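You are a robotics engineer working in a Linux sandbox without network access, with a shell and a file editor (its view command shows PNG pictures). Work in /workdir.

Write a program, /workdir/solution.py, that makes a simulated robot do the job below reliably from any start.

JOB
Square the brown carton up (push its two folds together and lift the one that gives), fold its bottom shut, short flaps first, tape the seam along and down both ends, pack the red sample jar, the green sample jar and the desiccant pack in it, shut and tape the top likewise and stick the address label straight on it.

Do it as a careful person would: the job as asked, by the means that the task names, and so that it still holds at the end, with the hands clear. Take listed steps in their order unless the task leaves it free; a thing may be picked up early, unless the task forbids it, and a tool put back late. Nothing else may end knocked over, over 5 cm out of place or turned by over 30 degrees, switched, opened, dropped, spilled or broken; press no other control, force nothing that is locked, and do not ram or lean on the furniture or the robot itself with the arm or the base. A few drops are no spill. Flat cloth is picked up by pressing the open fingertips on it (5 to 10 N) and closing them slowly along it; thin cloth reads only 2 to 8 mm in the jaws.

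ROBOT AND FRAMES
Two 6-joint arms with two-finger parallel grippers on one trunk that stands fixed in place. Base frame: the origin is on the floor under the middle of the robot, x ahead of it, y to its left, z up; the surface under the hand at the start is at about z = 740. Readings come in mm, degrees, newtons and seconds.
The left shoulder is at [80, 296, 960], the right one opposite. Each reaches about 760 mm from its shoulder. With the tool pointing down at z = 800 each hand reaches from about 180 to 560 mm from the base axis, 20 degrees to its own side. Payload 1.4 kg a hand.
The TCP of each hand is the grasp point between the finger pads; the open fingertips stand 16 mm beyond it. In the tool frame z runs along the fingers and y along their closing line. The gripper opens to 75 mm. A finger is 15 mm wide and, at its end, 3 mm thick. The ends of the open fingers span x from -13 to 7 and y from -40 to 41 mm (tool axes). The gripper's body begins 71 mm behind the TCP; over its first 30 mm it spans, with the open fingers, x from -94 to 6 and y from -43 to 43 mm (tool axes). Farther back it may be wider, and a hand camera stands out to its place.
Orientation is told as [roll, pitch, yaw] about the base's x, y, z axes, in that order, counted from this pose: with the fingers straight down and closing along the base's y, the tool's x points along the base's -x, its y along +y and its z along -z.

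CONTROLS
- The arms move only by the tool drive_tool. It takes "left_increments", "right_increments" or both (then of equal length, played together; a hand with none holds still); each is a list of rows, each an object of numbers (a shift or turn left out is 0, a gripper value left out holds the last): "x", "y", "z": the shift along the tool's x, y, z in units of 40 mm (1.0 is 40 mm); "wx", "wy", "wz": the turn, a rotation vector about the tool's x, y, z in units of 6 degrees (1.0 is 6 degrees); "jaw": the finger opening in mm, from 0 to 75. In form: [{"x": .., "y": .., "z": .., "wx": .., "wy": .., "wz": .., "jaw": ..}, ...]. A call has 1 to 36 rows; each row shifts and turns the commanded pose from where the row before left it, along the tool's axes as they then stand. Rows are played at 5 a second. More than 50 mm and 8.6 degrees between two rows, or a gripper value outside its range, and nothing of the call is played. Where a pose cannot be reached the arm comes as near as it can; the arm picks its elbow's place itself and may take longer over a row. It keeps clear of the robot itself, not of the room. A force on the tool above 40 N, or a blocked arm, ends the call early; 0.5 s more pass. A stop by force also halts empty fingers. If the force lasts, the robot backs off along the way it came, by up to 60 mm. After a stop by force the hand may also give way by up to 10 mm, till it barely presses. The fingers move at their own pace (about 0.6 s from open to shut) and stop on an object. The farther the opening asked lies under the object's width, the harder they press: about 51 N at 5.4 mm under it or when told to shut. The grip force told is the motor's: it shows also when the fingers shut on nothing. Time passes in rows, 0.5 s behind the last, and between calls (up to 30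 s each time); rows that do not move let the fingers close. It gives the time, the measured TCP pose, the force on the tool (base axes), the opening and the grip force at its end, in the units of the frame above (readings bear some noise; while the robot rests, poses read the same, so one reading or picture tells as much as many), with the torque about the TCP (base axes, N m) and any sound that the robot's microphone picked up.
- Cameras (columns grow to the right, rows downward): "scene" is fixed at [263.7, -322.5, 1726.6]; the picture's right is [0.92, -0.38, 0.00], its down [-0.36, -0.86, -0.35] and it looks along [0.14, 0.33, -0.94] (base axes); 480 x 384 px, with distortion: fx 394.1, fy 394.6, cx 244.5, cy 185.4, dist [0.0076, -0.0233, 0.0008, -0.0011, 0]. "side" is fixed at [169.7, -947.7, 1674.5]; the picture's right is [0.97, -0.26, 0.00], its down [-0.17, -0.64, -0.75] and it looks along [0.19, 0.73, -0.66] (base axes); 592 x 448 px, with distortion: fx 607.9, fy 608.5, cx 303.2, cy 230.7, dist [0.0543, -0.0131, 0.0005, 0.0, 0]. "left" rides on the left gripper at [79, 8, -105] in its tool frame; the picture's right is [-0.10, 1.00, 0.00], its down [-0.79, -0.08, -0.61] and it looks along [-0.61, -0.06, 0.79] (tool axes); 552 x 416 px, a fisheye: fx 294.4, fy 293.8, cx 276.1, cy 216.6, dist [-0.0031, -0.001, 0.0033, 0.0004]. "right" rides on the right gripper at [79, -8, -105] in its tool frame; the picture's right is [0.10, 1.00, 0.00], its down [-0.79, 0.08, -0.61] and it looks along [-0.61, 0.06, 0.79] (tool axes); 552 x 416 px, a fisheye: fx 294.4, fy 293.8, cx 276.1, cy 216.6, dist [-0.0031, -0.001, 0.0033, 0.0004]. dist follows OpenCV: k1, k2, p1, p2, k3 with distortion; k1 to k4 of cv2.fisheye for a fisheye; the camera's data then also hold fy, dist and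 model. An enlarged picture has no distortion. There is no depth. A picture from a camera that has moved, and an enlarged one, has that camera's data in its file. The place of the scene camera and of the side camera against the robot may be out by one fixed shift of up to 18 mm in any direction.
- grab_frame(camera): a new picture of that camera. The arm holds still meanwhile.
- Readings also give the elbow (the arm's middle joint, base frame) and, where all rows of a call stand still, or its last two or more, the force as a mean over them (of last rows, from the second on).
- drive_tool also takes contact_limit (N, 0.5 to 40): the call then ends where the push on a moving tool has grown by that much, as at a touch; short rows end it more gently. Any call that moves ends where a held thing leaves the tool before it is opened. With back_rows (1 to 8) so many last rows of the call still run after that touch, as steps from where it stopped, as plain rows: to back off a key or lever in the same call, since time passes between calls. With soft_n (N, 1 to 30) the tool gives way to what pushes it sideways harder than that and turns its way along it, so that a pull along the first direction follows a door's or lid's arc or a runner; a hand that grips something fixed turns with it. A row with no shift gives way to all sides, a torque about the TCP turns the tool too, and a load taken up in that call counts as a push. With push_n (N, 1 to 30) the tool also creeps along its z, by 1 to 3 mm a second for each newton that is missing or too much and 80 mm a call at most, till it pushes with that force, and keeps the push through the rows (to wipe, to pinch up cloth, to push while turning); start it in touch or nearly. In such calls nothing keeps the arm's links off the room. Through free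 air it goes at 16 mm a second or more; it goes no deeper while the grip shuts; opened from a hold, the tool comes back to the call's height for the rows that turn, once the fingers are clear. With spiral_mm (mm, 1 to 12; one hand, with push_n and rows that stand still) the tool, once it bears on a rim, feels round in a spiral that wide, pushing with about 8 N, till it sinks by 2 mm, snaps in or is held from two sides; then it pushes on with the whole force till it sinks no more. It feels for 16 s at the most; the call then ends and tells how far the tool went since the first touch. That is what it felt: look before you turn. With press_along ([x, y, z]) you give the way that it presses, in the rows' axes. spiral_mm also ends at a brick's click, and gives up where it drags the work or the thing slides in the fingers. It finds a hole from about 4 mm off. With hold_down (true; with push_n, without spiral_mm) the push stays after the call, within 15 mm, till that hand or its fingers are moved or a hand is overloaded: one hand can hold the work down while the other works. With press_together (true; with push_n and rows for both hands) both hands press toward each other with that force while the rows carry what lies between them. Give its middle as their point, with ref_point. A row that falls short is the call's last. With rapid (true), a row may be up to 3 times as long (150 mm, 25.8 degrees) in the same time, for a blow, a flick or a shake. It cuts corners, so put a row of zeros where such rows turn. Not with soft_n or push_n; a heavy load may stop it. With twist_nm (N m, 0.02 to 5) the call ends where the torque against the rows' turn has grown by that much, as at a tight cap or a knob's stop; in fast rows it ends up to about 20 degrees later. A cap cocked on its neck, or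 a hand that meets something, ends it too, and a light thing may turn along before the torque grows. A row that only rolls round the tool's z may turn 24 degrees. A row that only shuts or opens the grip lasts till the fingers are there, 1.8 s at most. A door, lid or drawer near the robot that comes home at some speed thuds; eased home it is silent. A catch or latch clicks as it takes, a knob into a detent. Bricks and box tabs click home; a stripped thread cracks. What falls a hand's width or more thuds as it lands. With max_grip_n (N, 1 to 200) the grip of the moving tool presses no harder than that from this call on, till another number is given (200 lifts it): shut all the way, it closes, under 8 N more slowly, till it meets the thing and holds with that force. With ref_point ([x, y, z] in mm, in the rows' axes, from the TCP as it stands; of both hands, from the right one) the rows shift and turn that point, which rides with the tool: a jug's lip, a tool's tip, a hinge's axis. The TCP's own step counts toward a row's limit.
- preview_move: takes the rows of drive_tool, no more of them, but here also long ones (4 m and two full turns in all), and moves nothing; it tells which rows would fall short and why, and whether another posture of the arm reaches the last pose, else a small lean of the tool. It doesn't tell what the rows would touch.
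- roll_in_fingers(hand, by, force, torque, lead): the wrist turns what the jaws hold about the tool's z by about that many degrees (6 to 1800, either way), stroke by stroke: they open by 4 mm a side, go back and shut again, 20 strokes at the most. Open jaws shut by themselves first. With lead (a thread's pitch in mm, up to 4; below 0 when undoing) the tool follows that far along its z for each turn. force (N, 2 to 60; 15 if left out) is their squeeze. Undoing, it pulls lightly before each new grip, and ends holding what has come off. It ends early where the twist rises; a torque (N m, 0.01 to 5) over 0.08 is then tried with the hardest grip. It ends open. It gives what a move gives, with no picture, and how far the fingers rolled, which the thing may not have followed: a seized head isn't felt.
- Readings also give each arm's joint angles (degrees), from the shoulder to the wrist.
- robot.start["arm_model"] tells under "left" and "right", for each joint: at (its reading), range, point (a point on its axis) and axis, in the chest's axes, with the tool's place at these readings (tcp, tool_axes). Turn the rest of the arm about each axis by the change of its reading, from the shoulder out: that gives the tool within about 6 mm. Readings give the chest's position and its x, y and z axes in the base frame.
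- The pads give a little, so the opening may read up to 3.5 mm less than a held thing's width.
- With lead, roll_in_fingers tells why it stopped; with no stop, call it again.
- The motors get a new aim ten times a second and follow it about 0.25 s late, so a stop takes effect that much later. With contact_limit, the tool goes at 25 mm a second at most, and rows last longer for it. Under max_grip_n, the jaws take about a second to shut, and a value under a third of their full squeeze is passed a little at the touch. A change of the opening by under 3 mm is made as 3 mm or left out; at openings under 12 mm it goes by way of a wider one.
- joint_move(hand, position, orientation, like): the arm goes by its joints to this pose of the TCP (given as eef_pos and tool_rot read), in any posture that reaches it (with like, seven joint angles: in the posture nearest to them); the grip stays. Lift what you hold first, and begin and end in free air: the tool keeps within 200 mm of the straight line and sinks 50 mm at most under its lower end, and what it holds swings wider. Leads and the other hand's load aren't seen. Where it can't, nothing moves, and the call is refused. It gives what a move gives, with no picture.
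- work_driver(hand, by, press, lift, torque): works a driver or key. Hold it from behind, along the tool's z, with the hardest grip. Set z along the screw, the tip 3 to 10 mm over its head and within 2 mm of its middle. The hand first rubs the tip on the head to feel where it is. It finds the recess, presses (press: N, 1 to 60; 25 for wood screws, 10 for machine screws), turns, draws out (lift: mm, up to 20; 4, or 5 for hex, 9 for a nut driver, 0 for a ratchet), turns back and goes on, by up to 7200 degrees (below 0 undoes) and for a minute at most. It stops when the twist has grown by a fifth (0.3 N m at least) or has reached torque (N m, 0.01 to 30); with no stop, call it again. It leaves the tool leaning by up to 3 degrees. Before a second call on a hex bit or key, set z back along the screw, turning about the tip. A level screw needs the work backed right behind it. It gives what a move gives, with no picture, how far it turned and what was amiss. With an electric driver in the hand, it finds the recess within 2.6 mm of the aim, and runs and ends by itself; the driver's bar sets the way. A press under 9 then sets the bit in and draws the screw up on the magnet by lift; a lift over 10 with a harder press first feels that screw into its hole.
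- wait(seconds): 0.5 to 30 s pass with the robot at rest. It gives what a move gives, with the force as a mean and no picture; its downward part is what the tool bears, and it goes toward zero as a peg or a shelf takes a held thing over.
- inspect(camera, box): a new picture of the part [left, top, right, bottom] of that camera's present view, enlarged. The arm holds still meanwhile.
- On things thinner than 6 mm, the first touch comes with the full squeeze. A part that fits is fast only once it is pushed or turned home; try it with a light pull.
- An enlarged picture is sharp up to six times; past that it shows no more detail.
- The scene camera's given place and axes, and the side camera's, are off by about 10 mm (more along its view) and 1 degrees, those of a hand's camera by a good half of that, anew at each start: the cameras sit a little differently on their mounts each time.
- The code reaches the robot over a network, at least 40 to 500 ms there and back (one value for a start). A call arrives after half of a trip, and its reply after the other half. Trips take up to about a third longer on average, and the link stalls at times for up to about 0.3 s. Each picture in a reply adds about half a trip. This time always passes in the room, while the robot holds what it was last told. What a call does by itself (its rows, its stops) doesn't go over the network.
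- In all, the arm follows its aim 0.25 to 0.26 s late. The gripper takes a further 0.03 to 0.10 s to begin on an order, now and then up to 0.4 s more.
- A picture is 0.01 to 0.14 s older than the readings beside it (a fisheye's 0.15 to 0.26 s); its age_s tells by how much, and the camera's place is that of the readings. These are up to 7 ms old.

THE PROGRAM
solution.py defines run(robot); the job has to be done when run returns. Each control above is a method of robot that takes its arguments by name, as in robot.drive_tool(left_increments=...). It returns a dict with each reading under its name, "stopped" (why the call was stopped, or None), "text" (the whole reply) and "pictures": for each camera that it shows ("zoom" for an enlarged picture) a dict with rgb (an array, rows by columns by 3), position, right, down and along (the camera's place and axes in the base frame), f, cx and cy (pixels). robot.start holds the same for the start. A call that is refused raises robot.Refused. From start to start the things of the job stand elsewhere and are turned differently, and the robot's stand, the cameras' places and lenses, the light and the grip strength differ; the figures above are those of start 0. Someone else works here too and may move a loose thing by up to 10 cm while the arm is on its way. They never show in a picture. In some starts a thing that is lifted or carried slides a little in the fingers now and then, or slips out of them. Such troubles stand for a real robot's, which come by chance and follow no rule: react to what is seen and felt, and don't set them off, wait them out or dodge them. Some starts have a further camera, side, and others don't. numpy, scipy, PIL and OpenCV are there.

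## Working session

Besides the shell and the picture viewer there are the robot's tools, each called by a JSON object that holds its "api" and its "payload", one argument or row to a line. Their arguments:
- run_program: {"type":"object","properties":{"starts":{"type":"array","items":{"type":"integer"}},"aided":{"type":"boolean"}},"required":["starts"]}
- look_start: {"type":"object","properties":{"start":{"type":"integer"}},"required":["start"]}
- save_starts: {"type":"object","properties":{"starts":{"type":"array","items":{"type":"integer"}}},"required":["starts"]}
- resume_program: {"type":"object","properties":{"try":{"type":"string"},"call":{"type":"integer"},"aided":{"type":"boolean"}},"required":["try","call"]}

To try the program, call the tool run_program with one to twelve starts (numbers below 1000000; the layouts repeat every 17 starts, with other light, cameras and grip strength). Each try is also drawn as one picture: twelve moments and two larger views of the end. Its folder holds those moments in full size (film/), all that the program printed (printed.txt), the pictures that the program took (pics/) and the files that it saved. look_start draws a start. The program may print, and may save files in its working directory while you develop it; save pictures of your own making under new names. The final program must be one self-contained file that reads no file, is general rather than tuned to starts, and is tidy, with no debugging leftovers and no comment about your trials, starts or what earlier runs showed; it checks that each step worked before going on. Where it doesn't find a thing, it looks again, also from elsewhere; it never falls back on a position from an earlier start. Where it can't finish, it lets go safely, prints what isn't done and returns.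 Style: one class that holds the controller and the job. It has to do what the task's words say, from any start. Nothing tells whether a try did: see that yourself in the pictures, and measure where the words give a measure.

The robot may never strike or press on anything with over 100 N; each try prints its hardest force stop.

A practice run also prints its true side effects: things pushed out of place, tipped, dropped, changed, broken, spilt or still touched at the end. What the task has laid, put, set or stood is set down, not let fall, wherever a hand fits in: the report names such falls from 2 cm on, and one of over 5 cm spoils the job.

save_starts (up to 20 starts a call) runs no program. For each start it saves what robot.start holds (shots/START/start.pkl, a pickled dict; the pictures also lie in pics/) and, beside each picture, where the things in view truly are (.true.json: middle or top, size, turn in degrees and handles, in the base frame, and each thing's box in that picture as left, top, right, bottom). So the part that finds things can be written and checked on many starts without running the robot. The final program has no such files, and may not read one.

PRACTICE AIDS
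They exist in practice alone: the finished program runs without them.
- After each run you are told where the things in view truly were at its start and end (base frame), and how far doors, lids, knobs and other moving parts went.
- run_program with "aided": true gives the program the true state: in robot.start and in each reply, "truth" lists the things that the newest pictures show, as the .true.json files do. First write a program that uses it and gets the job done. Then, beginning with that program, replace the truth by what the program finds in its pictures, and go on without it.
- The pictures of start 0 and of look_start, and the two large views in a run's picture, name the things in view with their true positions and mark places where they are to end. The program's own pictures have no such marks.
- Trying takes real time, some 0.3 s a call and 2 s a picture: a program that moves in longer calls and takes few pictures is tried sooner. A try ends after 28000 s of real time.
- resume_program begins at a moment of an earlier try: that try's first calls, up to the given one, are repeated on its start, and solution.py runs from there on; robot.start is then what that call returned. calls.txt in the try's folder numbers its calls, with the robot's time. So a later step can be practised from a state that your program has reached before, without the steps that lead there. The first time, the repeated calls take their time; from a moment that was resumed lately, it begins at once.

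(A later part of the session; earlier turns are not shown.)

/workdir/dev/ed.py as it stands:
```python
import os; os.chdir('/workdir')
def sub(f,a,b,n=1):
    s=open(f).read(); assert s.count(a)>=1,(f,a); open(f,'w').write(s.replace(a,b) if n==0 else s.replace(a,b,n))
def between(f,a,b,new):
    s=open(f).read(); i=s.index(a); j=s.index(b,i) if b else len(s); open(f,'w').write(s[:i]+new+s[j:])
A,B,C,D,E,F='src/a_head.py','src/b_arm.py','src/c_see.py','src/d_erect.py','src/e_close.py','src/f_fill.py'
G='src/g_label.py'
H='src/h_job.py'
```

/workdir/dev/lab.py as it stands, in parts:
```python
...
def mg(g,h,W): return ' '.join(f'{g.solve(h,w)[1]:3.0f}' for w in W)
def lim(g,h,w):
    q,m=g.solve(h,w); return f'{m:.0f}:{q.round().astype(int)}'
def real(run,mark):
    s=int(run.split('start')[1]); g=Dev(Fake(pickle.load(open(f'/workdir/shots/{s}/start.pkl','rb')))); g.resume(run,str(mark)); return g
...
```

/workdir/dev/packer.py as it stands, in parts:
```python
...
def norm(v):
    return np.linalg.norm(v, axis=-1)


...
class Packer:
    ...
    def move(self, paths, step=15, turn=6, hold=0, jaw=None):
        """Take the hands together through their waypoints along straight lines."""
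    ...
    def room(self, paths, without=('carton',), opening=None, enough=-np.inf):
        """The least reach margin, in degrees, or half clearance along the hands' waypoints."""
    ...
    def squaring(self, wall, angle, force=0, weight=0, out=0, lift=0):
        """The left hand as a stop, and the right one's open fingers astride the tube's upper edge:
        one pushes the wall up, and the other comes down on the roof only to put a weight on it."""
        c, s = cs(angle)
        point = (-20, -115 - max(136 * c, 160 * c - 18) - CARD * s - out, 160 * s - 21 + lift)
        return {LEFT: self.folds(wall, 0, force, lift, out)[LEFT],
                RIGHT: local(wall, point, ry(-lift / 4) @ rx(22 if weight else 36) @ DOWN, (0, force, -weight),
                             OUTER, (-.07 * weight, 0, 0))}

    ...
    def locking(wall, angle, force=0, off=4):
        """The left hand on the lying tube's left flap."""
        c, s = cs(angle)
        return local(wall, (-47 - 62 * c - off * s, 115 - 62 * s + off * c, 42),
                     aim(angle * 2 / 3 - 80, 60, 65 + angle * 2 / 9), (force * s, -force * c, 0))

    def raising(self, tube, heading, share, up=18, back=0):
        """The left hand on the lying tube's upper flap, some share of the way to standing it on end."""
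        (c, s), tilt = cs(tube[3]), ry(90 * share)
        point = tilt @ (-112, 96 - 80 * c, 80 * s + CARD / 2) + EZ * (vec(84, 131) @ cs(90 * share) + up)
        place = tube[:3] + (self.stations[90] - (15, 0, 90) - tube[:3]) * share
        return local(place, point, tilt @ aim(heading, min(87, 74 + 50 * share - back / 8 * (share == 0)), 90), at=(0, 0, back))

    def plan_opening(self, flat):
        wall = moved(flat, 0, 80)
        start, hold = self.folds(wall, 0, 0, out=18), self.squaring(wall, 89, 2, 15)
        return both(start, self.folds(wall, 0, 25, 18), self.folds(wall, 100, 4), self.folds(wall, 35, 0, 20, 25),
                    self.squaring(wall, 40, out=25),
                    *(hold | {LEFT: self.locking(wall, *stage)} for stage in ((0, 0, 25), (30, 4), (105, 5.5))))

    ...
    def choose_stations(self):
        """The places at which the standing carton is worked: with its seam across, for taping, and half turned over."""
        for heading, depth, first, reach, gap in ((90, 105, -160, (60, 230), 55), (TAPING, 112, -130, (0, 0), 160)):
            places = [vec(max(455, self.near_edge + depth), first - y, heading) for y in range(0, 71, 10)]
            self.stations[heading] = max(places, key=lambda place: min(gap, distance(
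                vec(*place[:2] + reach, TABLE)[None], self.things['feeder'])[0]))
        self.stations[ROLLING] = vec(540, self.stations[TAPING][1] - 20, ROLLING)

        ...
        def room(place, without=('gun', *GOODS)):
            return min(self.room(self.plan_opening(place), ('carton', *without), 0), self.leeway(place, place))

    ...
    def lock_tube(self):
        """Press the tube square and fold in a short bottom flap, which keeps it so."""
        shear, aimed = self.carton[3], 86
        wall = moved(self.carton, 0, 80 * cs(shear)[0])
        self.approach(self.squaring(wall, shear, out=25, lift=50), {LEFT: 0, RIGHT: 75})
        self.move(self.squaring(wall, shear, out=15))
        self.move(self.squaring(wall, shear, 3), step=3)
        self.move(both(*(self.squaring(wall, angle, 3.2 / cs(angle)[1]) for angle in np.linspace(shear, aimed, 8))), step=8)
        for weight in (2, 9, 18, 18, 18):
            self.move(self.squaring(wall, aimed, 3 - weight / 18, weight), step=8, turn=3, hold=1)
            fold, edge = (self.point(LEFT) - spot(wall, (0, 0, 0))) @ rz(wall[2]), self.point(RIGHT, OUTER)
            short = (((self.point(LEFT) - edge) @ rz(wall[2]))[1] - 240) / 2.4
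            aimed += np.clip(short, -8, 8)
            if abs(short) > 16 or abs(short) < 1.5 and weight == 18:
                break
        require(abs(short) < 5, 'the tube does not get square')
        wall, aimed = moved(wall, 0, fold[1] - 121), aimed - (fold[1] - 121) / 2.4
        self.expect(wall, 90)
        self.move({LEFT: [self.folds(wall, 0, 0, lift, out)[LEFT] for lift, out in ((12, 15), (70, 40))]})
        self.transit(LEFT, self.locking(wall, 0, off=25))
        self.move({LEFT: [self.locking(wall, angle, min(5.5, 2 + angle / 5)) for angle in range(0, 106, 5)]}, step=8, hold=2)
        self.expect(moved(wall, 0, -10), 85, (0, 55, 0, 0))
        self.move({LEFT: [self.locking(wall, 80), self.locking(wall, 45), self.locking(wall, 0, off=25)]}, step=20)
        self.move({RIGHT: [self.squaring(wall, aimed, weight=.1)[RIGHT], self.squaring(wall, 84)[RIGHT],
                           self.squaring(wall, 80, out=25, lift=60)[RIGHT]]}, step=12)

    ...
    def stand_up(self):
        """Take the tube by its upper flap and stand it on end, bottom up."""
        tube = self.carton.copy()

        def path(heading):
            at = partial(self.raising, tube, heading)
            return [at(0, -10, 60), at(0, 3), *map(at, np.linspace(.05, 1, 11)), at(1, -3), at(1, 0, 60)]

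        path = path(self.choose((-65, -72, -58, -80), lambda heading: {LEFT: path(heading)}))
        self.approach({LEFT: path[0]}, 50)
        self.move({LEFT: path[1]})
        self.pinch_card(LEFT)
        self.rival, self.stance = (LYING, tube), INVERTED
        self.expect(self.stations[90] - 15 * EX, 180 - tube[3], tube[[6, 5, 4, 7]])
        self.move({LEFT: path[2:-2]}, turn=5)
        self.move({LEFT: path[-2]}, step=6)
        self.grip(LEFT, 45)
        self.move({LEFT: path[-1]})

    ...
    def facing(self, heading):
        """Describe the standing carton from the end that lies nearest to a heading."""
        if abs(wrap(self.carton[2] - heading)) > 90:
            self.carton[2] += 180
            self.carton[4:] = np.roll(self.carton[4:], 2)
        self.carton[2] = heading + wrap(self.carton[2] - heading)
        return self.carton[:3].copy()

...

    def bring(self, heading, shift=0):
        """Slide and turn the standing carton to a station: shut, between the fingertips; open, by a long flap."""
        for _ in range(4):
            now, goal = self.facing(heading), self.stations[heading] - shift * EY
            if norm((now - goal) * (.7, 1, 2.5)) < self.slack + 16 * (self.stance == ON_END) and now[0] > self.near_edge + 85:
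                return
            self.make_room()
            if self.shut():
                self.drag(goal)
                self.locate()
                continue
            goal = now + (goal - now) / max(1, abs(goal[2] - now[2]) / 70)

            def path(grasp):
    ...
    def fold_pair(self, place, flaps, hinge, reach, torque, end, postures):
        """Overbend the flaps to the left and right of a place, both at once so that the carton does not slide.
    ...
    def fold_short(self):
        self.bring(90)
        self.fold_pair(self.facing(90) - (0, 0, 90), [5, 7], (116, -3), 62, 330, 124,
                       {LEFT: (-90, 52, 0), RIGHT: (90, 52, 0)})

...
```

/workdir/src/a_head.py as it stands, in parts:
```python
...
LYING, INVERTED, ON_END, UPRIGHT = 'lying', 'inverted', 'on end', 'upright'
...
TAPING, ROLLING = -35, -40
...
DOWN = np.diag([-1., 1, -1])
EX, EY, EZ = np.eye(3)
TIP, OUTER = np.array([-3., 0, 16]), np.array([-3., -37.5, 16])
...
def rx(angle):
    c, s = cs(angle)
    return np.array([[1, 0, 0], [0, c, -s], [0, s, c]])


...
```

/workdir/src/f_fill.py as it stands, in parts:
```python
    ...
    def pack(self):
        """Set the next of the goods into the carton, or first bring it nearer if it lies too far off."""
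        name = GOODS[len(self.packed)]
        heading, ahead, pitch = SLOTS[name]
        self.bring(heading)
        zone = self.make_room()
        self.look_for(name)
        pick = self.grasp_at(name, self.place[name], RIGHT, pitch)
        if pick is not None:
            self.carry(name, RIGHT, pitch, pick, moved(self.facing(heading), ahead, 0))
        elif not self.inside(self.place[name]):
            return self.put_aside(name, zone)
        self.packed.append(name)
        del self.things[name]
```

```bash
cd /workdir; cat > /tmp/a.py <<'X'
import sys; sys.path.insert(0,"/workdir/dev")
from lab import *
g=real('090_start2',134); print(g.carton,g.stations,g.near_edge, g.place)
tube=g.carton.copy()
for t in (tube, tube+np.r_[0,0,6,np.zeros(5)], tube+np.r_[-20,0,0,np.zeros(5)]):
  for heading in (-58,-65,-72,-80):
    at=partial(g.raising,t,heading)
    P=[at(0,-10,60),at(0,3),*map(at,np.linspace(.05,1,11)),at(1,-3),at(1,0,60)]
    print(heading,mg(g,LEFT,P),'|',' '.join(f'{g.room({LEFT:[w]}):.0f}' for w in P))
    if heading==-65: print(lim(g,LEFT,P[0]),lim(g,LEFT,P[1]))
X
python3 /tmp/a.py 2>&1 | tail -18; cat src/c_see.py | sed -n 1,440p
```

```text
[ 474.8 -117.9  -11.5   84.2   -0.5   55.1   -2.7    0.4] {90: array([ 483., -160.,   90.]), -35: array([ 490., -130.,  -35.]), -40: array([ 540., -150.,  -40.])} 378.0 {'label': array([708.5,  68.5, -32.8]), 'red': array([574. , 146.5,   0. ]), 'green': array([458., 140.,   0.]), 'pack': array([438., 260.,  60.]), 'gun': array([ 517. , -607.5,   26.1])}
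-58  12  19  23  31  38  43  48  52  49  45  19  -7 -30 -21 -27 | 12 19 23 29 29 29 29 29 29 29 19 -7 -30 -21 -27
-65   4  15  19  28  37  43  45  43  41  39  35  11  -9  -6  -6 | 4 15 19 28 29 29 29 29 29 29 29 11 -9 -6 -6
4:[  28    2  151  -31   46 -114] 15:[  35   18  148  -57   50 -103]
-72  -6   9  15  25  37  37  36  35  34  32  30  28  14  21  20 | -6 9 15 25 29 29 29 29 29 29 29 28 14 21 20
-80 -22   0   7  21  26  27  27  26  25  24  23  22  21  21  16 | -22 0 7 21 26 27 27 26 25 24 23 22 21 21 16
-58  17  24  27  34  41  46  51  55  52  47  24  -6 -30 -21 -27 | 17 24 27 29 29 29 29 29 29 29 24 -6 -30 -21 -27
-65  13  20  24  32  40  46  50  47  44  41  37  14  -9  -6  -6 | 13 20 24 29 29 29 29 29 29 29 29 14 -9 -6 -6
13:[  36    0  156  -39   58 -105] 20:[ 42  18 151 -62  62 -98]
-72   5  16  20  30  40  43  41  39  36  34  31  28  14  21  20 | 5 16 20 29 29 29 29 29 29 29 29 28 14 21 20
-80  -6   9  15  27  34  33  31  30  28  26  24  23  21  21  16 | -6 9 15 27 29 29 29 29 28 26 24 23 21 21 16
-58  14  20  24  31  39  44  48  53  50  47  22  -6 -30 -21 -27 | 14 20 24 29 29 29 29 29 29 29 22 -6 -30 -21 -27
-65   6  16  20  29  38  44  46  44  42  39  37  13  -9  -6  -6 | 6 16 20 29 29 29 29 29 29 29 29 13 -9 -6 -6
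6:[  30   -2  156  -33   48 -112] 16:[  38   16  152  -60   53 -102]
-72  -4  11  16  26  37  38  37  36  34  32  30  28  14  21  20 | -4 11 16 26 29 29 29 29 29 29 29 28 14 21 20
-80 -19   2   9  22  28  28  27  27  26  25  23  22  21  21  16 | -19 2 9 22 28 28 27 27 26 25 23 22 21 21 16
    # ---- cameras

    def shoot(self, name, centre=None, radius=0):
        """A new picture as log brightness and two log colour ratios; enlarged about a point if given."""
        if centre is None:
            reply = self.robot.grab_frame(camera=name)
        else:
            camera = self.view(self.given[name] | {'name': name})
            middle, size = project(camera, centre), vec(*camera['size'])
            half = np.minimum(radius * camera['f'] / norm(centre - camera['position']) * size / size[1], size / 2)
            middle = np.clip(middle, half, size - half)
            reply = self.robot.inspect(camera=name, box=np.r_[middle - half, middle + half].round().astype(int).tolist())
        picture = reply['pictures'][name if centre is None else 'zoom']
        return self.develop(picture, name, self.joints(name) if name in HANDS else None)

    @staticmethod
    def develop(picture, name, joints):
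        red, green, blue = np.log(cv2.GaussianBlur(picture['rgb'].astype(np.float32), (0, 0), .7) + 4).transpose(2, 0, 1)
        light, warm, green = (red + green + blue) / 3, red - blue, green - (red + blue) / 2
        grey = (abs(warm) < .3) & (abs(green) < .2) & (light > np.percentile(light, 40))
        light, warm, green = (image - np.median(image[grey]) for image in (light, warm, green))
        hues = {'card': ramp(warm, .25, .45) * ramp(warm, 1.05, .85) * ramp(green, -.2, -.1),
                'orange': ramp(warm, .85, 1.1) * ramp(green, -.25, -.1),
                'red': ramp(warm, .5, .8) * ramp(green, -.15, -.3),
                'green': ramp(green, .15, .3),
                'blue': ramp(warm, -.3, -.55) * ramp(light, -1.4, -1.1),
                'dark': ramp(light, -1.1, -1.4),
                'bare': ramp(abs(warm), .45, .25) * ramp(abs(green), .25, .15) * ramp(light, -.85, -.6)}
        evidence = [image - hues['bare'] * (.1 if hue in GOODS else 1) for hue, image in hues.items()]
        return picture | {'name': name, 'joints': joints, 'light': light, 'warm': warm, 'hues': hues,
                          'evidence': np.array(evidence, np.float32)}

    def view(self, picture):
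        """The picture with its camera where the calibration says that it truly is."""
        name, position = picture['name'], vec(*picture['position'])
        axes = np.c_[picture['right'], picture['down'], picture['along']]
        if name in HANDS:
            read, true = forward(name, picture['joints']), self.pose(name, picture['joints'])
            turn = true[1] @ read[1].T
            position, axes = true[0] + turn @ (position - read[0]), turn @ axes
        mount = self.mount[name]
        return picture | {'position': position + axes @ mount[:3], 'axes': axes @ turned(mount[3:])}

    @staticmethod
    def rim(boxes, spacing):
        """Points along the boards' long edges: board, place and direction in the board's frame."""
        index, places, directions = [], [], []
        for i, half in enumerate(boxes[2]):
            for axis in (0, 2):
                count = int(2 * half[axis] / spacing)
                for face, end in ((1, 1), (1, -1), (-1, 1), (-1, -1)):
                    place = np.full((count, 3), float(end))
                    place[:, axis], place[:, 1] = (np.arange(count) + .5) / count * 2 - 1, face
                    index.append(np.full(count, i))
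                    places.append(place * half)
                    directions.append(np.tile(np.eye(3)[axis], (count, 1)))
        return map(np.concatenate, (index, places, directions))

    @staticmethod
    def spots(boxes, index, places):
        return boxes[0][index] + np.einsum('nij,nj->ni', boxes[1][index], places)

    def outline(self, camera, boxes, spacing=10):
        """Points of the boards' silhouette, their pixels and their outward normals."""
        index, places, directions = self.rim(boxes, spacing)
        points = self.spots(boxes, index, places)
        directions = np.einsum('nij,nj->ni', boxes[1][index], directions)
        rays = points - camera['position']
        out = np.cross(rays / norm(rays)[:, None], directions)
        keep = (norm(out) > .25) & (rays @ camera['axes'][:, 2] > .3 * norm(rays))
        out *= (np.sign((out * (points - boxes[0][index])).sum(1)) / np.maximum(norm(out), 1e-6))[:, None]
        for beyond in (.3, 4):
            keep &= np.isinf(cast(boxes, camera['position'], rays + out * beyond)[0])
        pixels = project(camera, points)
        normals = (project(camera, points + directions) - pixels)[:, ::-1] * (1, -1)
        normals *= (np.sign((normals * (project(camera, points + out) - pixels)).sum(1)) / (norm(normals) + 1e-9))[:, None]
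        return index[keep], places[keep], pixels[keep], normals[keep]

    @staticmethod
    def border(camera, pixels, normals, reach):
        """How far along each normal card gives way to grey; nan where it does not."""
        t = np.arange(-reach - 5, reach + 5.1, .5)
        lines = pixels[:, None] + normals[:, None] * t[:, None]
        warm, light = sample(camera['warm'], lines), sample(camera['light'], lines)
        inside = warm[(warm > .35) & (warm < 1)]
        if len(inside) < 20:
            return np.full(len(pixels), np.nan)
        warm = warm / np.median(inside)
        lit = light > np.nanpercentile(light[:, -6:], 70) - .85
        k = np.arange(9, len(t) - 10)
        edge = ((warm[:, k] > .5) & (warm[:, k + 1] <= .5) & (abs(warm[:, k - 8] - 1.1) < .45) & (warm[:, k + 9] < .33)
                & lit[:, k + 6] & lit[:, k + 9])
        i, j = np.arange(len(pixels)), k[np.where(edge, abs(t[k]), np.inf).argmin(1)]
        return np.where(edge.any(1), t[j] + .5 * (warm[i, j] - .5) / (warm[i, j] - warm[i, j + 1] + 1e-9), np.nan)

    def track(self, scene, prior, sigma, reaches=(30, 16, 8, 4, 3)):
        """Fit x so that the silhouettes of scene(x), a list of (camera, boxes), lie on the pictures'
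        edges.  Returns x and for each picture the share of its silhouette that agrees."""
        x, sigma = vec(*prior), vec(*sigma)

        def misses(x):
            return [((project(camera, self.spots(boxes, index, places)) - pixels) * normals).sum(1)
                    for (camera, boxes), (index, places, pixels, normals) in zip(scene(x), matches)]

        for reach in reaches:
            matches, counts = [], []
            for camera, boxes in scene(x):
                index, places, pixels, normals = self.outline(camera, boxes)
                shift = self.border(camera, pixels, normals, reach)
                found = np.isfinite(shift)
                matches.append([a[found] for a in (index, places, pixels + normals * shift[:, None], normals)])
                counts.append(max(len(found), 1))
            miss = np.concatenate(misses(x))
            slope = np.array([np.concatenate(misses(x + .01 * e)) - miss for e in np.diag(sigma)]).T / .01
            change = np.zeros(len(x))
            for scale in np.geomspace(reach, max(reach / 5, .8), 6):
                weight = (1 + ((miss + slope @ change) / scale) ** 2) ** -2 / max(scale, 1.5) ** 2
                change = -np.linalg.solve(slope.T @ (slope * weight[:, None]) + np.eye(len(x)),
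                                          slope.T @ (weight * miss) + (x - prior) / sigma)
            x = x + change * sigma
        return x, vec(*[(abs(miss) < 2).sum() / count for miss, count in zip(misses(x), counts)])

    @staticmethod
    def overlap(camera, solids):
        """How many pixels of their own hue, less those of bare table, some convex solids cover.
        Each solid is (hue, corner points)."""
        canvas = np.zeros(camera['light'].shape, np.uint8)
        for hue, points in sorted(solids, key=lambda solid: -norm(solid[1].mean(0) - camera['position'])):
            hull = cv2.convexHull((project(camera, points) * 16).astype(np.int32))
            cv2.fillConvexPoly(canvas, hull, 1 + list(camera['hues']).index(hue), shift=4)
        return sum(cv2.sumElems(cv2.copyTo(camera['evidence'][k], (canvas == k + 1).view(np.uint8)))[0]
                   for k, hue in enumerate(camera['hues']) if hue in dict(solids))

    @staticmethod
    def overhead(camera, centre, half, height, scale):
        """The picture's hues redrawn on a level plane, with x down the rows and y along the columns."""
        x, y = (centre[k] + scale * np.arange(-int(half[k] / scale), int(half[k] / scale) + 1) for k in (0, 1))
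        points = np.stack(np.broadcast_arrays(x[:, None], y[None], height), -1)
        pixels = project(camera, points)
        light, warm = sample(camera['light'], pixels), sample(camera['warm'], pixels)
        grey = (abs(warm) < .15) & (light > -.7)
        light = light - (np.median(light[grey]) if grey.any() else 0)
        hues = {name: sample(image, pixels) for name, image in camera['hues'].items()}
        hues['white'] = ramp(light, .08, .22) * ramp(abs(warm), .4, .25)
        hues['grey'] = ramp(light, -.45, -.7) * ramp(warm, .4, .25)
        return points, {name: np.nan_to_num(image).astype(np.float32) for name, image in hues.items()}

    def match(self, camera, centre, half, height, parts, headings, scale=1.5, without=()):
        """Best place and heading of a flat template, and its score of at most 1.  Each part is
        (colour, weight, x, y, half length, half width); a half width of None makes a disc."""
        points, colours = self.overhead(camera, centre, half, height, scale)
        for boxes in without:
            hidden = np.isfinite(cast(boxes, camera['position'], points.reshape(-1, 3) - camera['position'])[0])
            colours = {name: image * ~hidden.reshape(image.shape) for name, image in colours.items()}
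        size = int(max(np.hypot(abs(p[2]) + p[4], abs(p[3]) + (p[5] or p[4])) for p in parts) / scale) + 1
        u, v = np.mgrid[-size:size + 1, -size:size + 1] * scale

        def score(heading):
            c, s = cs(heading)
            kernels = {part[0]: 0 for part in parts}
            for colour, weight, x, y, length, width in parts:
                a, b = c * u + s * v - x, c * v - s * u - y
                depth = length - np.hypot(a, b) if width is None else np.minimum(length - abs(a), width - abs(b))
                kernels[colour] += weight * ramp(depth, -scale / 2, scale / 2).astype(np.float32)
            total = sum(cv2.filter2D(colours[name], -1, kernel, borderType=cv2.BORDER_CONSTANT)
                        for name, kernel in kernels.items())
            total = cv2.GaussianBlur(total, (0, 0), 1.5) / sum(np.maximum(k, 0).sum() for k in kernels.values())
            return total.max(), heading, points[np.unravel_index(total.argmax(), total.shape)][:2]

        best = max(map(score, headings), key=lambda result: result[0])
        if len(headings) > 1:
            step = headings[1] - headings[0]
            best = max(map(score, best[1] + step * np.linspace(-.8, .8, 9)), key=lambda result: result[0])
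        return vec(*best[2], best[1]), best[0]

    # ---- finding things

    def boards(self, state):
        """The carton at (x, y, heading, shear, four flap angles).  Lying, it rests on its front wall with
        its top toward the heading, and the flaps are the bottom's; standing, the seam runs along the
        heading, and the flaps are the upper ones."""
        x, y, heading, shear, *flaps = (*state, 2, 0, 0, 0, 0) if len(state) == 3 else state
        if self.stance == LYING:
            centre, axes = vec(x, y, TABLE + CARD + 80 * cs(shear)[1]), rz(heading) @ np.c_[EY, EZ, EX]
            return panels(centre, axes, shear, (flaps, [0] * 4))
        if self.stance == ON_END:
            return panels(vec(x, y, TABLE + 118.4), rz(heading) @ ry(90), shear, ([0] * 4, [90] * 4))
        under = [90 * (self.stance == UPRIGHT)] * 4
        return panels(vec(x, y, TABLE + HINGE[self.stance] - 50.5), rz(heading), shear, (under, flaps))

    def cover(self, cameras, state):
        solids = [('card', points) for points in corners(self.boards(state))]
        return sum(self.overlap(camera, solids) for camera in cameras)

    def hunt(self, cameras, state):
        """The state with the place that fits best, should the carton have been shifted."""
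        def score(place):
            stray = norm((place - state[:3]) * (1, 1, 2))
            return self.cover(cameras, np.r_[place, state[3:]]) * (1 - .02 * stray / (stray + 50))

        fits = [climb(score, state[:3] + (0, 0, turn), (40, 40, 16), 4) for turn in (0, 50, -50)]
        return np.r_[max(fits, key=lambda fit: fit[1])[0], state[3:]]

    def shut(self):
        return (self.carton[4:] == 90).all()

    def expect(self, place=None, shear=None, flaps=None):
        """Change what is believed of the carton."""
        for part, value in ((slice(0, 3), place), (3, shear), (slice(4, 8), flaps)):
            if value is not None:
                self.carton[part] = value
        self.things['carton'] = self.boards(self.carton)

    def contrast(self, cameras, state, k):
        """How well the free edge of one flap lies on edges in the pictures."""
        boards = self.boards(state)
        centre, axes, half = (part[3 * k + 2 - (self.stance == LYING)] for part in boards)
        points = centre + (np.c_[np.linspace(-.92, .92, 24), np.zeros(24), np.ones(24)] * half) @ axes.T
        total = 0
        for camera in cameras:
            rays = points - camera['position']
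            out = np.cross(rays, axes[:, 0])
            out *= (np.sign(out @ axes[:, 2]) / norm(out))[:, None]
            pixels = project(camera, points + out * vec(-5, -3, 0, 3, 5)[:, None, None])
            light, warm = sample(camera['light'], pixels), sample(camera['warm'], pixels)
            step = sum(abs(image[:2].mean(0) - image[3:].mean(0)) for image in (light, warm / 2))
            flutes = abs(np.gradient(light[2])) - abs(np.gradient(light[0])) / 2 - abs(np.gradient(light[4])) / 2
            value = (np.minimum(step, .3) + np.clip(2 * flutes, 0, .3)) * ramp(warm[:3].max(0), .2, .4)
            seen = (cast(boards, camera['position'], rays)[0] > 1 - 7 / norm(rays)) & np.isfinite(value)
            total += np.where(seen, value, .1).mean()
        return total

    def fit_flaps(self, cameras, state, angles):
        """The state with each flap at the angle that fits the pictures best."""
        for k in (0, 2, 1, 3):
            trials = np.tile(state, (len(angles), 1))
            trials[:, 4 + k] = angles
            state = max(trials, key=lambda x: self.contrast(cameras, x, k) - abs(x - state).sum() / 600)
        return state

    def measure(self, cameras):
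        """Fit the carton's stance, place, shear and flaps to some pictures."""
        guesses = []
        for self.stance, state in filter(None, (self.rival, (self.stance, self.carton))):
            state = self.hunt(cameras[:1], state)
            guesses.append((self.cover(cameras, state), self.stance, state))
        _, self.stance, self.carton = max(guesses, key=lambda guess: guess[0])
        self.rival = next((guess[1:] for guess in guesses if guess[2] is not self.carton), None)
        flaps = self.carton[4:]
        body = climb(lambda x: self.cover(cameras, np.r_[x, flaps]), self.carton[:4], (12, 12, 6, 24), 4)[0]

        def scene(x):
            boards = self.boards(x[:8])
            return [(camera | {'axes': camera['axes'] @ turned([*slip, 0])}, boards)
                    for camera, slip in zip(cameras, x[8:].reshape(3, 2))]

        x, sigma = np.r_[body, flaps], [8, 8, 4, 5] + [.01 if self.shut() else 3] * 4 + [.03, .03] + [.15] * 4
        for reaches in ((10, 6, 3), (5, 3)):
            x = self.track(scene, np.r_[x[:8], np.zeros(6)], sigma, reaches)[0]
            if self.stance != LYING and not self.shut():
                x[:8] = self.fit_flaps([camera for camera, boards in scene(x)], x[:8], np.arange(-20, 121, 2.5))
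        x, shares = self.track(scene, x, sigma, (3,))
        require(shares.max() > .4 and shares.mean() > .3, 'the carton is not seen as expected')
        self.expect(x[:3], x[3], flaps if self.shut() else x[4:8])
        self.rival = None

    def locate(self):
        """Look at the carton with the scene camera and both hands."""
        self.park()
        pictures = [self.shoot('scene', spot(self.carton, (0, 0, 80)), 310), *map(self.shoot, HANDS)]
        self.cameras = [self.view(picture) for picture in pictures]
        self.measure(self.cameras)

    def glance(self, *hands):
        """Make sure, from the waiting hands, that the carton has not been moved."""
        cameras = [self.view(self.shoot(hand)) for hand in hands]
        found = self.hunt(cameras, self.carton)
        if norm((found - self.carton)[:3] * (1, 1, 2)) > 19 and self.cover(cameras, found) > 1.04 * self.cover(cameras, self.carton):
            self.expect(found[:3])
            raise RuntimeError('the carton has been moved')

    def search_flat(self, camera):
        """Rough place of the flat carton; its two slots tell which way round it lies."""
        parts = [('card', 2, 0, 0, 130, 195), ('card', -1, 0, 0, 150, 215)]
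        place, score = self.match(camera, (480, -150), (380, 480), TABLE + 8, parts, range(-90, 90, 5), 4)
        if score < .5:
            raise RuntimeError('the flat carton is not in view')
        place = self.track(lambda x: [(camera, self.boards(x))], place, (20, 20, 5), (12, 6, 3))[0]

        def slot(side):
            lines = np.array([[(x, 35 * side + y, 0) for y in (-12, 0, 12)] for x in (-120, -100, -80, 80, 100, 120)])
            light = sample(camera['light'], project(camera, vec(*place[:2], TABLE + 8) + lines @ rz(place[2]).T))
            return np.nanmean(light @ (1, -2, 1))

        return vec(*place[:2], wrap(place[2] + 180 * (slot(-1) > slot(1))))

    def vantage_points(self, hand, place, count):
        """Widely differing postures from which a hand's camera sees the flat carton."""
        centre, found = vec(*place[:2], TABLE), []
        other = self.body(OTHER[hand])
        corners = centre + np.array([(x, y, 0) for x in (-130, 130) for y in (-195, 195)]) @ rz(place[2]).T
        for _ in range(20000):
            heading, pitch, roll, away, nod = self.random.uniform((0, 0, 0, 330, 5), (360, 55, 360, 470, 18))
            lens = aim(heading, pitch, roll)
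            eye = centre - lens[:, 2] * away
            lens = lens @ ry(-nod)
            seen = (corners - eye) @ lens
            if (abs(np.degrees(np.arctan2(seen[:, :2], seen[:, 2:]))) > (38, 48)).any():
                continue
            waypoint = way(eye, lens @ ry(37.7), at=LENS)
            q, margin = self.solve(hand, waypoint)
            if margin > 8:
                body = self.body(hand, q=q, opening=0)
                if min(*self.gaps(body, self.things.values()), self.apart(body, other)) > 40:
                    found.append((q, waypoint))
            if len(found) == 150:
                break
        chosen = found[:1]
        while len(chosen) < count:
            chosen.append(max(found, key=lambda a: min(norm(a[0] - b[0]) for b in chosen)))
        return [waypoint for q, waypoint in sorted(chosen, key=lambda a: a[0][5])]

    def adjust(self, pictures, place):
        """Fit joint offsets, camera mounts and the flat carton's place to the pictures."""
        def scene(x):
            self.offset = {LEFT: x[3:9], RIGHT: x[9:15]}
            self.mount = {LEFT: x[15:21], RIGHT: x[21:27], 'scene': x[27:33]}
            self.base = {hand: (SHOULDER[hand] + x[33:36] * SIDE[hand] + x[36] * EZ, turned([*x[37:], 0]))
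                         for hand in HANDS}
            boxes = self.boards(x[:3])
            return [(self.view(picture), boxes) for picture in pictures]

        sigma = [30, 30, 3] + [1, 1, 1, 3, 3, 3] * 2 + [4, 4, 5, .5, .5, .5] * 2 + [14, 14, 18, 1, 1, 1, 4, 2, 2, 6, .5, 1]
        x, shares = self.track(scene, np.r_[place, np.zeros(36)], sigma, (60, 45, 30, 16, 8, 4, 3, 3))
        scene(x)
        self.resync_targets()
        return x[:3], shares

    def note_placard(self, flat):
        """The placard leans back somewhere behind the flat carton."""
        foot = vec(max(655, flat[0] + 190), -105, TABLE)
        self.things['placard'] = (foot + ry(25) @ (100, 0, 170))[None], ry(25)[None], vec((100, 300, 200))

    @staticmethod
    def find_edge(cameras):
        """How far ahead of the robot the table begins."""
        points = np.stack(np.broadcast_arrays(np.arange(150, 460, 4)[:, None], np.arange(-500, 300, 10), TABLE), -1)
        light, bare = np.array([[sample(image, project(camera, points)) for image in (camera['light'], camera['hues']['bare'])]
                                for camera in cameras]).swapaxes(0, 1)
        steps = np.minimum(abs(light[:, 2:-1] - light[:, :-3]), .15) * bare[:, 3:]
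        return points[1 + np.nanmean(steps, (0, 2)).argmax(), 0, 0]

    def calibrate(self):
        """Find the readings' and the cameras' errors with the flat carton as the target."""
        for hand in (RIGHT, LEFT):
            self.park(hand)
            self.anchor(hand)
        for _ in range(3):
            place = self.search_flat(self.view(self.shoot('scene')))
            self.note_placard(place)
            pictures = []
            for hand in HANDS:
                for waypoint in self.vantage_points(hand, place, 7):
                    self.transit(hand, waypoint, jaw=0, step=45)
                    pictures.append(self.shoot(hand))
                self.park(hand)
                pictures.append(self.shoot(hand))
            pictures.append(self.shoot('scene', vec(*place[:2], TABLE), 290))
            place, shares = self.adjust(pictures, place)
            if np.sort(shares)[2] > .4 and shares[-1] > .5:
                self.carton = np.r_[place, 2, np.zeros(4)]
                self.near_edge = self.find_edge(map(self.view, pictures))
                return
        raise RuntimeError('the cameras could not be calibrated')

    def find(self, name, camera, near=None):
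        """Place (x, y, heading) of a jar, the desiccant pack, the label or the tape gun, or None."""
        jar = TABLE + 30, [(name, 1.5, 0, 0, 25, None), (name, -.5, 0, 0, 40, None)], [0], .45
        height, parts, headings, least = {
            'red': jar, 'green': jar,
            'pack': (TABLE + 22, [('white', 2, 0, 0, 45, 24), ('white', -1, 0, 0, 57, 36)], range(0, 180, 6), .45),
            'label': (TABLE + 75, [('white', 2, 0, 0, 57, 38), ('white', -1, 0, 0, 69, 50),
                                   ('grey', .5, 26, 0, 60, 59), ('grey', -.5, 0, 0, 57, 38)], range(-60, 60, 4), .45),
            'gun': (TABLE + 50, [('blue', 3, 2, 0, 62, 11), ('blue', 1, 129.5, 26.5, 33, None),
                                 ('orange', .5, 129.5, 26.5, 54, None), ('orange', -.5, 129.5, 26.5, 33, None)],
                    range(-60, 100, 4), .5)}[name]
        centre, half = ((480, -530), (330, 260)) if name == 'gun' else ((500, 130), (320, 330))
        if near is not None:
            centre, half = near[:2], (300, 300) if name == 'gun' else (170, 170)
        without = [self.things[key] for key in ('feeder', 'placard') if name == 'pack' and key in self.things]
        place, score = self.match(camera, centre, half, height, parts, headings, without=without)
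        if score < least:
            return None
        if name in SOLIDS:
            steps = (8, 8, 4 * (name == 'gun'))
            place = climb(lambda x: self.overlap(camera, [(hue, spot(x, p)) for hue, p in SOLIDS[name]]), place, steps)[0]
        return place

    @staticmethod
    def bounds(name, place):
        parts = {'label': [(26, 0, 59, 60, 37), (-45, 0, 14, 38, 38)], 'pack': [(0, 0, 45, 24, 12)],
                 'gun': [(94, -15, 155, 31, 30), (129.5, 26.5, 38, 54, 30), (129.5, 26.5, 54, 38, 30)]}
        return joined(box(spot(place, (x, y, half[2])), place[2], half)
                      for x, y, *half in parts.get(name, [(0, 0, 24, 24, 20)]))

    def note(self, name, place):
        """Remember where a thing is, also as an obstacle."""
        self.place[name] = place
        self.things['feeder' if name == 'label' else name] = self.bounds(name, place)

    def look_from_above(self, hand, point, height=290):
        """A picture from a hand's camera above a point on the table."""
        outward = np.degrees(np.arctan2(*(point - SHOULDER[hand])[1::-1]))
        options = [way(vec(*point[:2], TABLE + height) - rz(outward) @ (back, 0, 0), aim(outward, pitch), at=LENS)
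                   for pitch, back in ((-15, 30), (-8, 70), (0, 110), (10, 160), (20, 220), (25, 280), (30, 340))]
        self.transit(hand, self.choose(options, lambda option: {hand: [option]}, without=(), opening=75), jaw=75)
        return self.view(self.shoot(hand))

    def survey(self):
        """Find the label, the goods and the gun, from the scene camera and else from the hands."""
        missing = ['label', 'red', 'green', 'pack', 'gun']
        looks = [(None, None), (RIGHT, (480, -520)), (LEFT, (470, 170)), (LEFT, (400, 270)), (LEFT, (520, 60)),
                 (RIGHT, (400, -560)), (RIGHT, (550, -460))]
        for hand, point in looks:
            wanted = [name for name in missing if (name == 'gun') == (hand == RIGHT)]
            if wanted:
                camera = self.look_from_above(hand, vec(*point, TABLE), 350) if hand else self.view(self.shoot('scene', vec(490, 140, TABLE), 330))
                for name in wanted:
                    place = self.find(name, camera) if name != 'pack' or 'label' not in missing else None
                    if place is not None:
                        self.note(name, place)
                        missing.remove(name)
        if missing:
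            raise RuntimeError('not found: ' + ', '.join(missing))
        self.surveyed()

    def surveyed(self):
        del self.things['anything']
        self.expect()
        self.choose_stations()
```

```bash
cd /workdir; cat > /tmp/e.py <<'X'
import sys; sys.path.insert(0,'/workdir/dev')
from ed import *
sub(D,"160 * s - 21 + lift)","160 * s - (36 if weight else 21) + lift)")
sub(D,"""rx(22 if weight else 36) @ DOWN, (0, force, -weight),
                             OUTER, (-.07 * weight, 0, 0))}""","""rx(36) @ DOWN, (0, force, -weight), OUTER, (-.061 * weight, 0, 0))}""")
sub(D,"(-47 - 62 * c - off * s, 115 - 62 * s + off * c, 42)","(-47 - 68 * c - off * s, 115 - 68 * s + off * c, 42)")
sub(D,"""        for weight in (2, 9, 18, 18, 18):
            self.move(self.squaring(wall, aimed, 3 - weight / 18, weight), step=8, turn=3, hold=1)""","""        for weight in (4, 23, 23, 23):
            self.move(self.squaring(wall, aimed, 3, weight), step=6, turn=3, hold=1)""")
sub(D,"- 240) / 2.4","- 239) / 2.4")
sub(D,"weight == 18","weight > 4")
sub(D,"min(5.5, 2 + angle / 5)","min(5, 2 + angle / 5)")
sub(D,"self.squaring(wall, 89, 2, 15)","self.squaring(wall, 89, 3, 23)")
sub(D,"return [at(0, -10, 60), at(0, 3),","return [self.raising(tube, heading + 8, 0, -10, 60), at(0, 3),")
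sub(D,"""        tube = self.carton.copy()

        def path""","""        tube = self.carton.copy()

        def path""")
sub(E,"def bring(self, heading, shift=0):","def bring(self, heading, slack=0):")
sub(E,"self.stations[heading] - shift * EY","self.stations[heading]")
sub(E,"""            if norm((now - goal) * (.7, 1, 2.5)) < self.slack + 16 * (self.stance == ON_END) and now[0] > self.near_edge + 85:""",
"""            if norm((now - goal) * (.7, 1, 2.5)) < self.slack + slack and now[0] > self.near_edge + 85 * (heading == TAPING):""")
sub(E,"""        self.bring(90)
        self.fold_pair(self.facing(90) - (0, 0, 90)""","""        self.bring(90, 20)
        self.fold_pair(self.facing(90) - (0, 0, 90)""")
sub(E,"        self.bring(heading)\n        start =","        self.bring(heading, 16 * (self.stance == ON_END))\n        start =")
X
python3 /tmp/e.py; grep -n "bring(" src/*.py; cat src/f_fill.py src/g_label.py
```

```text
src/e_close.py:19:    def bring(self, heading, slack=0):
src/e_close.py:81:        self.bring(90, 20)
src/e_close.py:98:        self.bring(90)
src/e_close.py:118:        self.bring(90)
src/e_close.py:133:        self.bring(TAPING)
src/e_close.py:220:        self.bring(TAPING)
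src/e_close.py:300:        self.bring(heading, 16 * (self.stance == ON_END))
src/f_fill.py:114:        self.bring(heading)
src/g_label.py:24:        self.bring(TAPING, option[0])

    # ---- the goods

    def look_for(self, name):
        """Find a thing again, from above where it was and then from further off."""
        last = self.place[name]
        hand = RIGHT if name == 'gun' or last[1] < -40 else LEFT
        middle = spot(last, (100 * (name == 'gun'), 0, 0))
        self.park(OTHER[hand])
        for shift, height in (((0, 0, 0), 290), ((0, 0, 0), 380), ((-60, -60, 0), 330), ((-60, 80, 0), 330)):
            place = self.find(name, self.look_from_above(hand, middle + shift, height), last)
            if place is not None:
                return self.note(name, place)
        self.park(hand)
        place = self.find(name, self.view(self.shoot('scene')))
        require(place is not None, f'the {name} is lost')
        self.note(name, place)

    def confirm(self, name, hand):
        """Make sure, from the waiting hand, that a thing has not been moved."""
        camera, last = self.view(self.shoot(hand)), self.place[name]
        seen, (x, y) = self.find(name, camera, last), last[:2] - camera['position'][:2]
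        if seen is not None and norm(wrap(seen - last, vec(2000, 2000, 180)) @ rz(np.degrees(np.arctan2(y, x))) / (20, 10, 12)) > 1:
            self.note(name, seen)
            raise RuntimeError(f'the {name} has been moved')

    def inside(self, place):
        """Whether a place lies in the open carton."""
        return self.stance == UPRIGHT and (abs(vec(*(place - self.carton[:3])[:2], 0) @ rz(self.carton[2])) < (115, 80, 1)).all()

    def holding(self, name, place, pitch, share=0):
        """A hand on one of the goods, or some share of the way up into the free; the place's heading is the hand's."""
        up = 2 * CARD + 188 * share if self.inside(place) else 70 * share
        return local(place, up * EZ + ((-17, 0, 19) if name == 'pack' else (0, 0, 30)), aim(0, max(pitch, up / 3.5 - 27)), at=(-4, 0, 2))

    def plan_grasp(self, name, hand, pitch, place):
        return {hand: [self.holding(name, place, pitch, share) for share in (0, .25, .65, 1)]}

    def grasp_at(self, name, place, hand, pitch, least=2):
        """The place with the heading from which a hand best gets at one of the goods there, or None."""
        headings = (place[2], wrap(place[2] + 180)) if name == 'pack' else sorted(range(-90, 121, 15), key=abs)
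        return self.best([vec(*place[:2], heading) for heading in headings], partial(self.plan_grasp, name, hand, pitch),
                         least=least, without=(name,), opening=68)

    def carry(self, name, hand, pitch, pick, drop):
        path = self.plan_grasp(name, hand, pitch, pick)[hand]
        self.park(OTHER[hand])
        self.transit(hand, path[-1], jaw=70)
        self.confirm(name, hand)
        self.move({hand: path[-2::-1]}, step=10, hold=1)
        self.grip(hand, 0, max_grip_n=30)
        self.held = hand, name, partial(self.set_down, name, hand, pitch, pick)
        self.load[hand] = (corners(self.things.pop(name))[0] - path[0][0]) @ path[0][1]
        require(36 < self.width(hand) < 56, f'the {name} is not in the fingers')
        self.move({hand: path[1:]})
        self.set_down(name, hand, pitch, drop)

    def set_down(self, name, hand, pitch, place):
        path = self.plan_grasp(name, hand, pitch, place)[hand]
        self.transit(hand, path[-1], step=25)
        self.move({hand: path[-2::-1]}, step=10, hold=1)
        require(self.width(hand) > 30, f'the {name} has slipped')
        self.release(hand, min(self.width(hand) + 14, 75))
        self.note(name, place)
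        self.move({hand: path[1:]})

    def touch(self, moments, postures, opening, without):
        """Take the fingertips of the handier hand through some moments: (point, height over it, push)."""
        def plan(option):
            return {option[0]: [way(point + up * EZ, aim(*option[1]), -push * EZ) for point, up, push in moments]}

        (hand, path), = plan(self.choose(product(HANDS, postures), plan, without=without, opening=opening)).items()
        self.park(OTHER[hand])
        self.transit(hand, shifted(path[0], 25 * EZ), jaw=opening)
        self.move({hand: [*path, shifted(path[-1], 25 * EZ)]}, step=6)

    def draw_out(self, name, others):
        """Drag a thing away from the others, so that the fingers fit round it."""
        now, top = self.place[name], 2 * self.things[name][2][0, 2] * EZ
        goal = max((now + rz(heading) @ (45, 0, 0) for heading in range(0, 360, 30)),
                   key=lambda place: distance(corners(self.bounds(name, place))[0], others).min())
        start, end = spot(now, top), spot(goal, top)
        self.touch([(start, 10, 0), (start, 0, 0), (start, 0, 5), (end, 0, 5), (end, 10, 0)],
                   product(range(-90, 121, 30), (10, 0)), 0, (name,))
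        self.note(name, goal)

    def put_aside(self, name, zone):
        """Move one of the goods to a free spot beside a zone, if it can be to one from which it can be packed."""
        now, reach = self.place[name], 20 * (name == 'pack')
        others = joined(boxes for other, boxes in self.things.items() if other != name)
        spots = np.array(list(product(np.arange(max(self.near_edge + 40 + reach, 280), 620, 20),
                                      np.arange(-440, self.place['label'][1] + 200, 20), [TABLE + 20])))
        spots = spots[(cdist(spots, zone).min(1) > 42 + reach) & (distance(spots, others) > 44 + reach)]
        crowded = np.maximum(62 + reach - distance(spots, others), 0)
        spots = spots[np.argsort(norm(spots[:, :2] - now[:2]) + 2 * norm(spots[:, :2] - (330, -30)) + 20 * crowded)]
        picks = [(hand, pitch, self.grasp_at(name, now, hand, pitch)) for hand in HANDS for pitch in (10, 25, 40, 48)]
        picks = sorted((pick for pick in picks if pick[2] is not None),
                       key=lambda pick: -min(6, self.room(self.plan_grasp(name, *pick), (name,), 68)))
        if not picks:
            return self.draw_out(name, others)
        for handy, at, heading in product((True, False), spots, (60, 30, 90, 0) if name == 'pack' else [0]):
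            place = vec(*at[:2], heading)
            if not handy or self.grasp_at(name, place, RIGHT, SLOTS[name][2], 6) is not None:
                for hand, pitch, pick in picks:
                    drop = self.grasp_at(name, place, hand, pitch)
                    if drop is not None:
                        return self.carry(name, hand, pitch, pick, drop)
        raise RuntimeError(f'there is no free spot for the {name}')

    def pack(self):
        """Set the next of the goods into the carton, or first bring it nearer if it lies too far off."""
        name = GOODS[len(self.packed)]
        heading, ahead, pitch = SLOTS[name]
        self.bring(heading)
        zone = self.make_room()
        self.look_for(name)
        pick = self.grasp_at(name, self.place[name], RIGHT, pitch)
        if pick is not None:
            self.carry(name, RIGHT, pitch, pick, moved(self.facing(heading), ahead, 0))
        elif not self.inside(self.place[name]):
            return self.put_aside(name, zone)
        self.packed.append(name)
        del self.things[name]

    # ---- the label

    def see_label(self, origin, axes):
        """The label's place in a plane over the carton, or None."""
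        camera = self.view(self.shoot('scene', origin, 200))
        camera |= {'position': (camera['position'] - origin) @ axes, 'axes': axes.T @ camera['axes']}
        parts = [('bare', 2, 0, 0, 57, 38), ('bare', -1, 0, 0, 69, 50)]
        place, score = self.match(camera, (0, 0), (95, 70), 0, parts, range(-24, 25, 4), 1)
        return place if score > .5 else None

    def take_label(self):
        """Pinch the end that stands out from the feeder and draw the label off; the carton may have to make way."""
        self.look_for('label')
        feeder = self.place['label']

        def plan(option):
            self.things['carton'] = self.boards(np.r_[self.stations[TAPING] - option[0] * EY, self.carton[3:]])
            return {LEFT: [local(feeder, (x, 0, z), aim(0, *option[1:])) for x, z in ((-90, 85), (-40, 75), (-70, 84), (-110, 160))]}

        option = self.choose(product((0, 40, 70, 100), (65, 55), (90, -90)), plan, without=('feeder',), opening=30)
        path = plan(option)[LEFT]
        self.expect()
        self.bring(TAPING, option[0])
        self.transit(LEFT, path[0], jaw=30)
        self.move({LEFT: path[1]}, step=8, hold=1)
        self.grip(LEFT, 0)
        self.move({LEFT: path[2:]}, step=10)
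        sheet = np.array(list(product((-17, 40, 97), (-38, 38), [0]))) @ (rz(feeder[2]) @ ry(40)).T
        self.load[LEFT], self.held = TIP + sheet @ path[-1][1], (LEFT, 'label', partial(self.return_label, path))

    def return_label(self, path):
        self.transit(LEFT, shifted(path[-1], 30 * EZ), step=20)
        self.move({LEFT: [shifted(path[1], 85 * EZ), path[1]]}, step=8)
        self.release(LEFT, 20)
        self.move({LEFT: path[0]})

    def stick_label(self):
        """Lay the label on a long flap, along the seam, and pin it there while the left hand lets go."""
        if not self.held:
            self.take_label()
        place, top = moved(self.facing(TAPING), 0, -38), HINGE[UPRIGHT] + CARD
        roll = -90 * np.sign(self.load[LEFT][-1, 1])

        def lay(x, z):
            return local(place, (x, 0, top + z), aim(0, 70, roll))

        def pin(z, force=0):
            return local(place, (36, 0, top + z), aim(108, 35), -force * EZ)

        self.transit(LEFT, lay(-40, 110), step=20)
        self.move({LEFT: lay(-35, 75)}, step=8, hold=3)
        axes = rz(place[2]) @ ry(37)
        seen = self.see_label(self.point(LEFT) + axes @ (40, 0, 0), axes)
        if seen is None:
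            self.release(LEFT, 0)
        require(seen is not None, 'the label is not in the fingers')
        place = moved(place, 0, -seen[1], -seen[2])
        self.move({LEFT: [lay(-35, 70), lay(-32, 50), lay(-35, 30), lay(-38, 18)]}, step=6)
        self.probe()
        self.transit(RIGHT, pin(40), jaw=0)
        self.move({RIGHT: [pin(0), pin(0, 8)]}, step=8, hold=1)
        self.release(LEFT, 12)
        self.labelled = 'laid'
        self.move({LEFT: [lay(-80, 18), lay(-140, 60)]}, step=8)
        self.move({RIGHT: [pin(0), pin(40)]})

    def press_label(self):
        """Make sure that the label lies straight, and press it down all over."""
        place, top = moved(self.facing(TAPING), 0, -38), HINGE[UPRIGHT] + CARD
        seen = self.see_label(spot(place, top * EZ), rz(place[2]))
        require(seen is not None and abs(seen[2]) < 8, 'the label does not lie straight on the carton')
        place, dab = moved(place, *seen), ((9, 0), (0, 0), (0, 10), (0, 10), (0, 10), (9, 0))
        for opening, way_along in ((16, -1), (56, 1)):
            self.touch([(spot(place, (x * way_along, 0, top)), *moment) for x in np.linspace(-48, 48, 6) for moment in dab],
                       [(place[2], pitch) for pitch in (15, 30)], opening, ('carton',))
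            self.probe()
        self.labelled = 'stuck'
```

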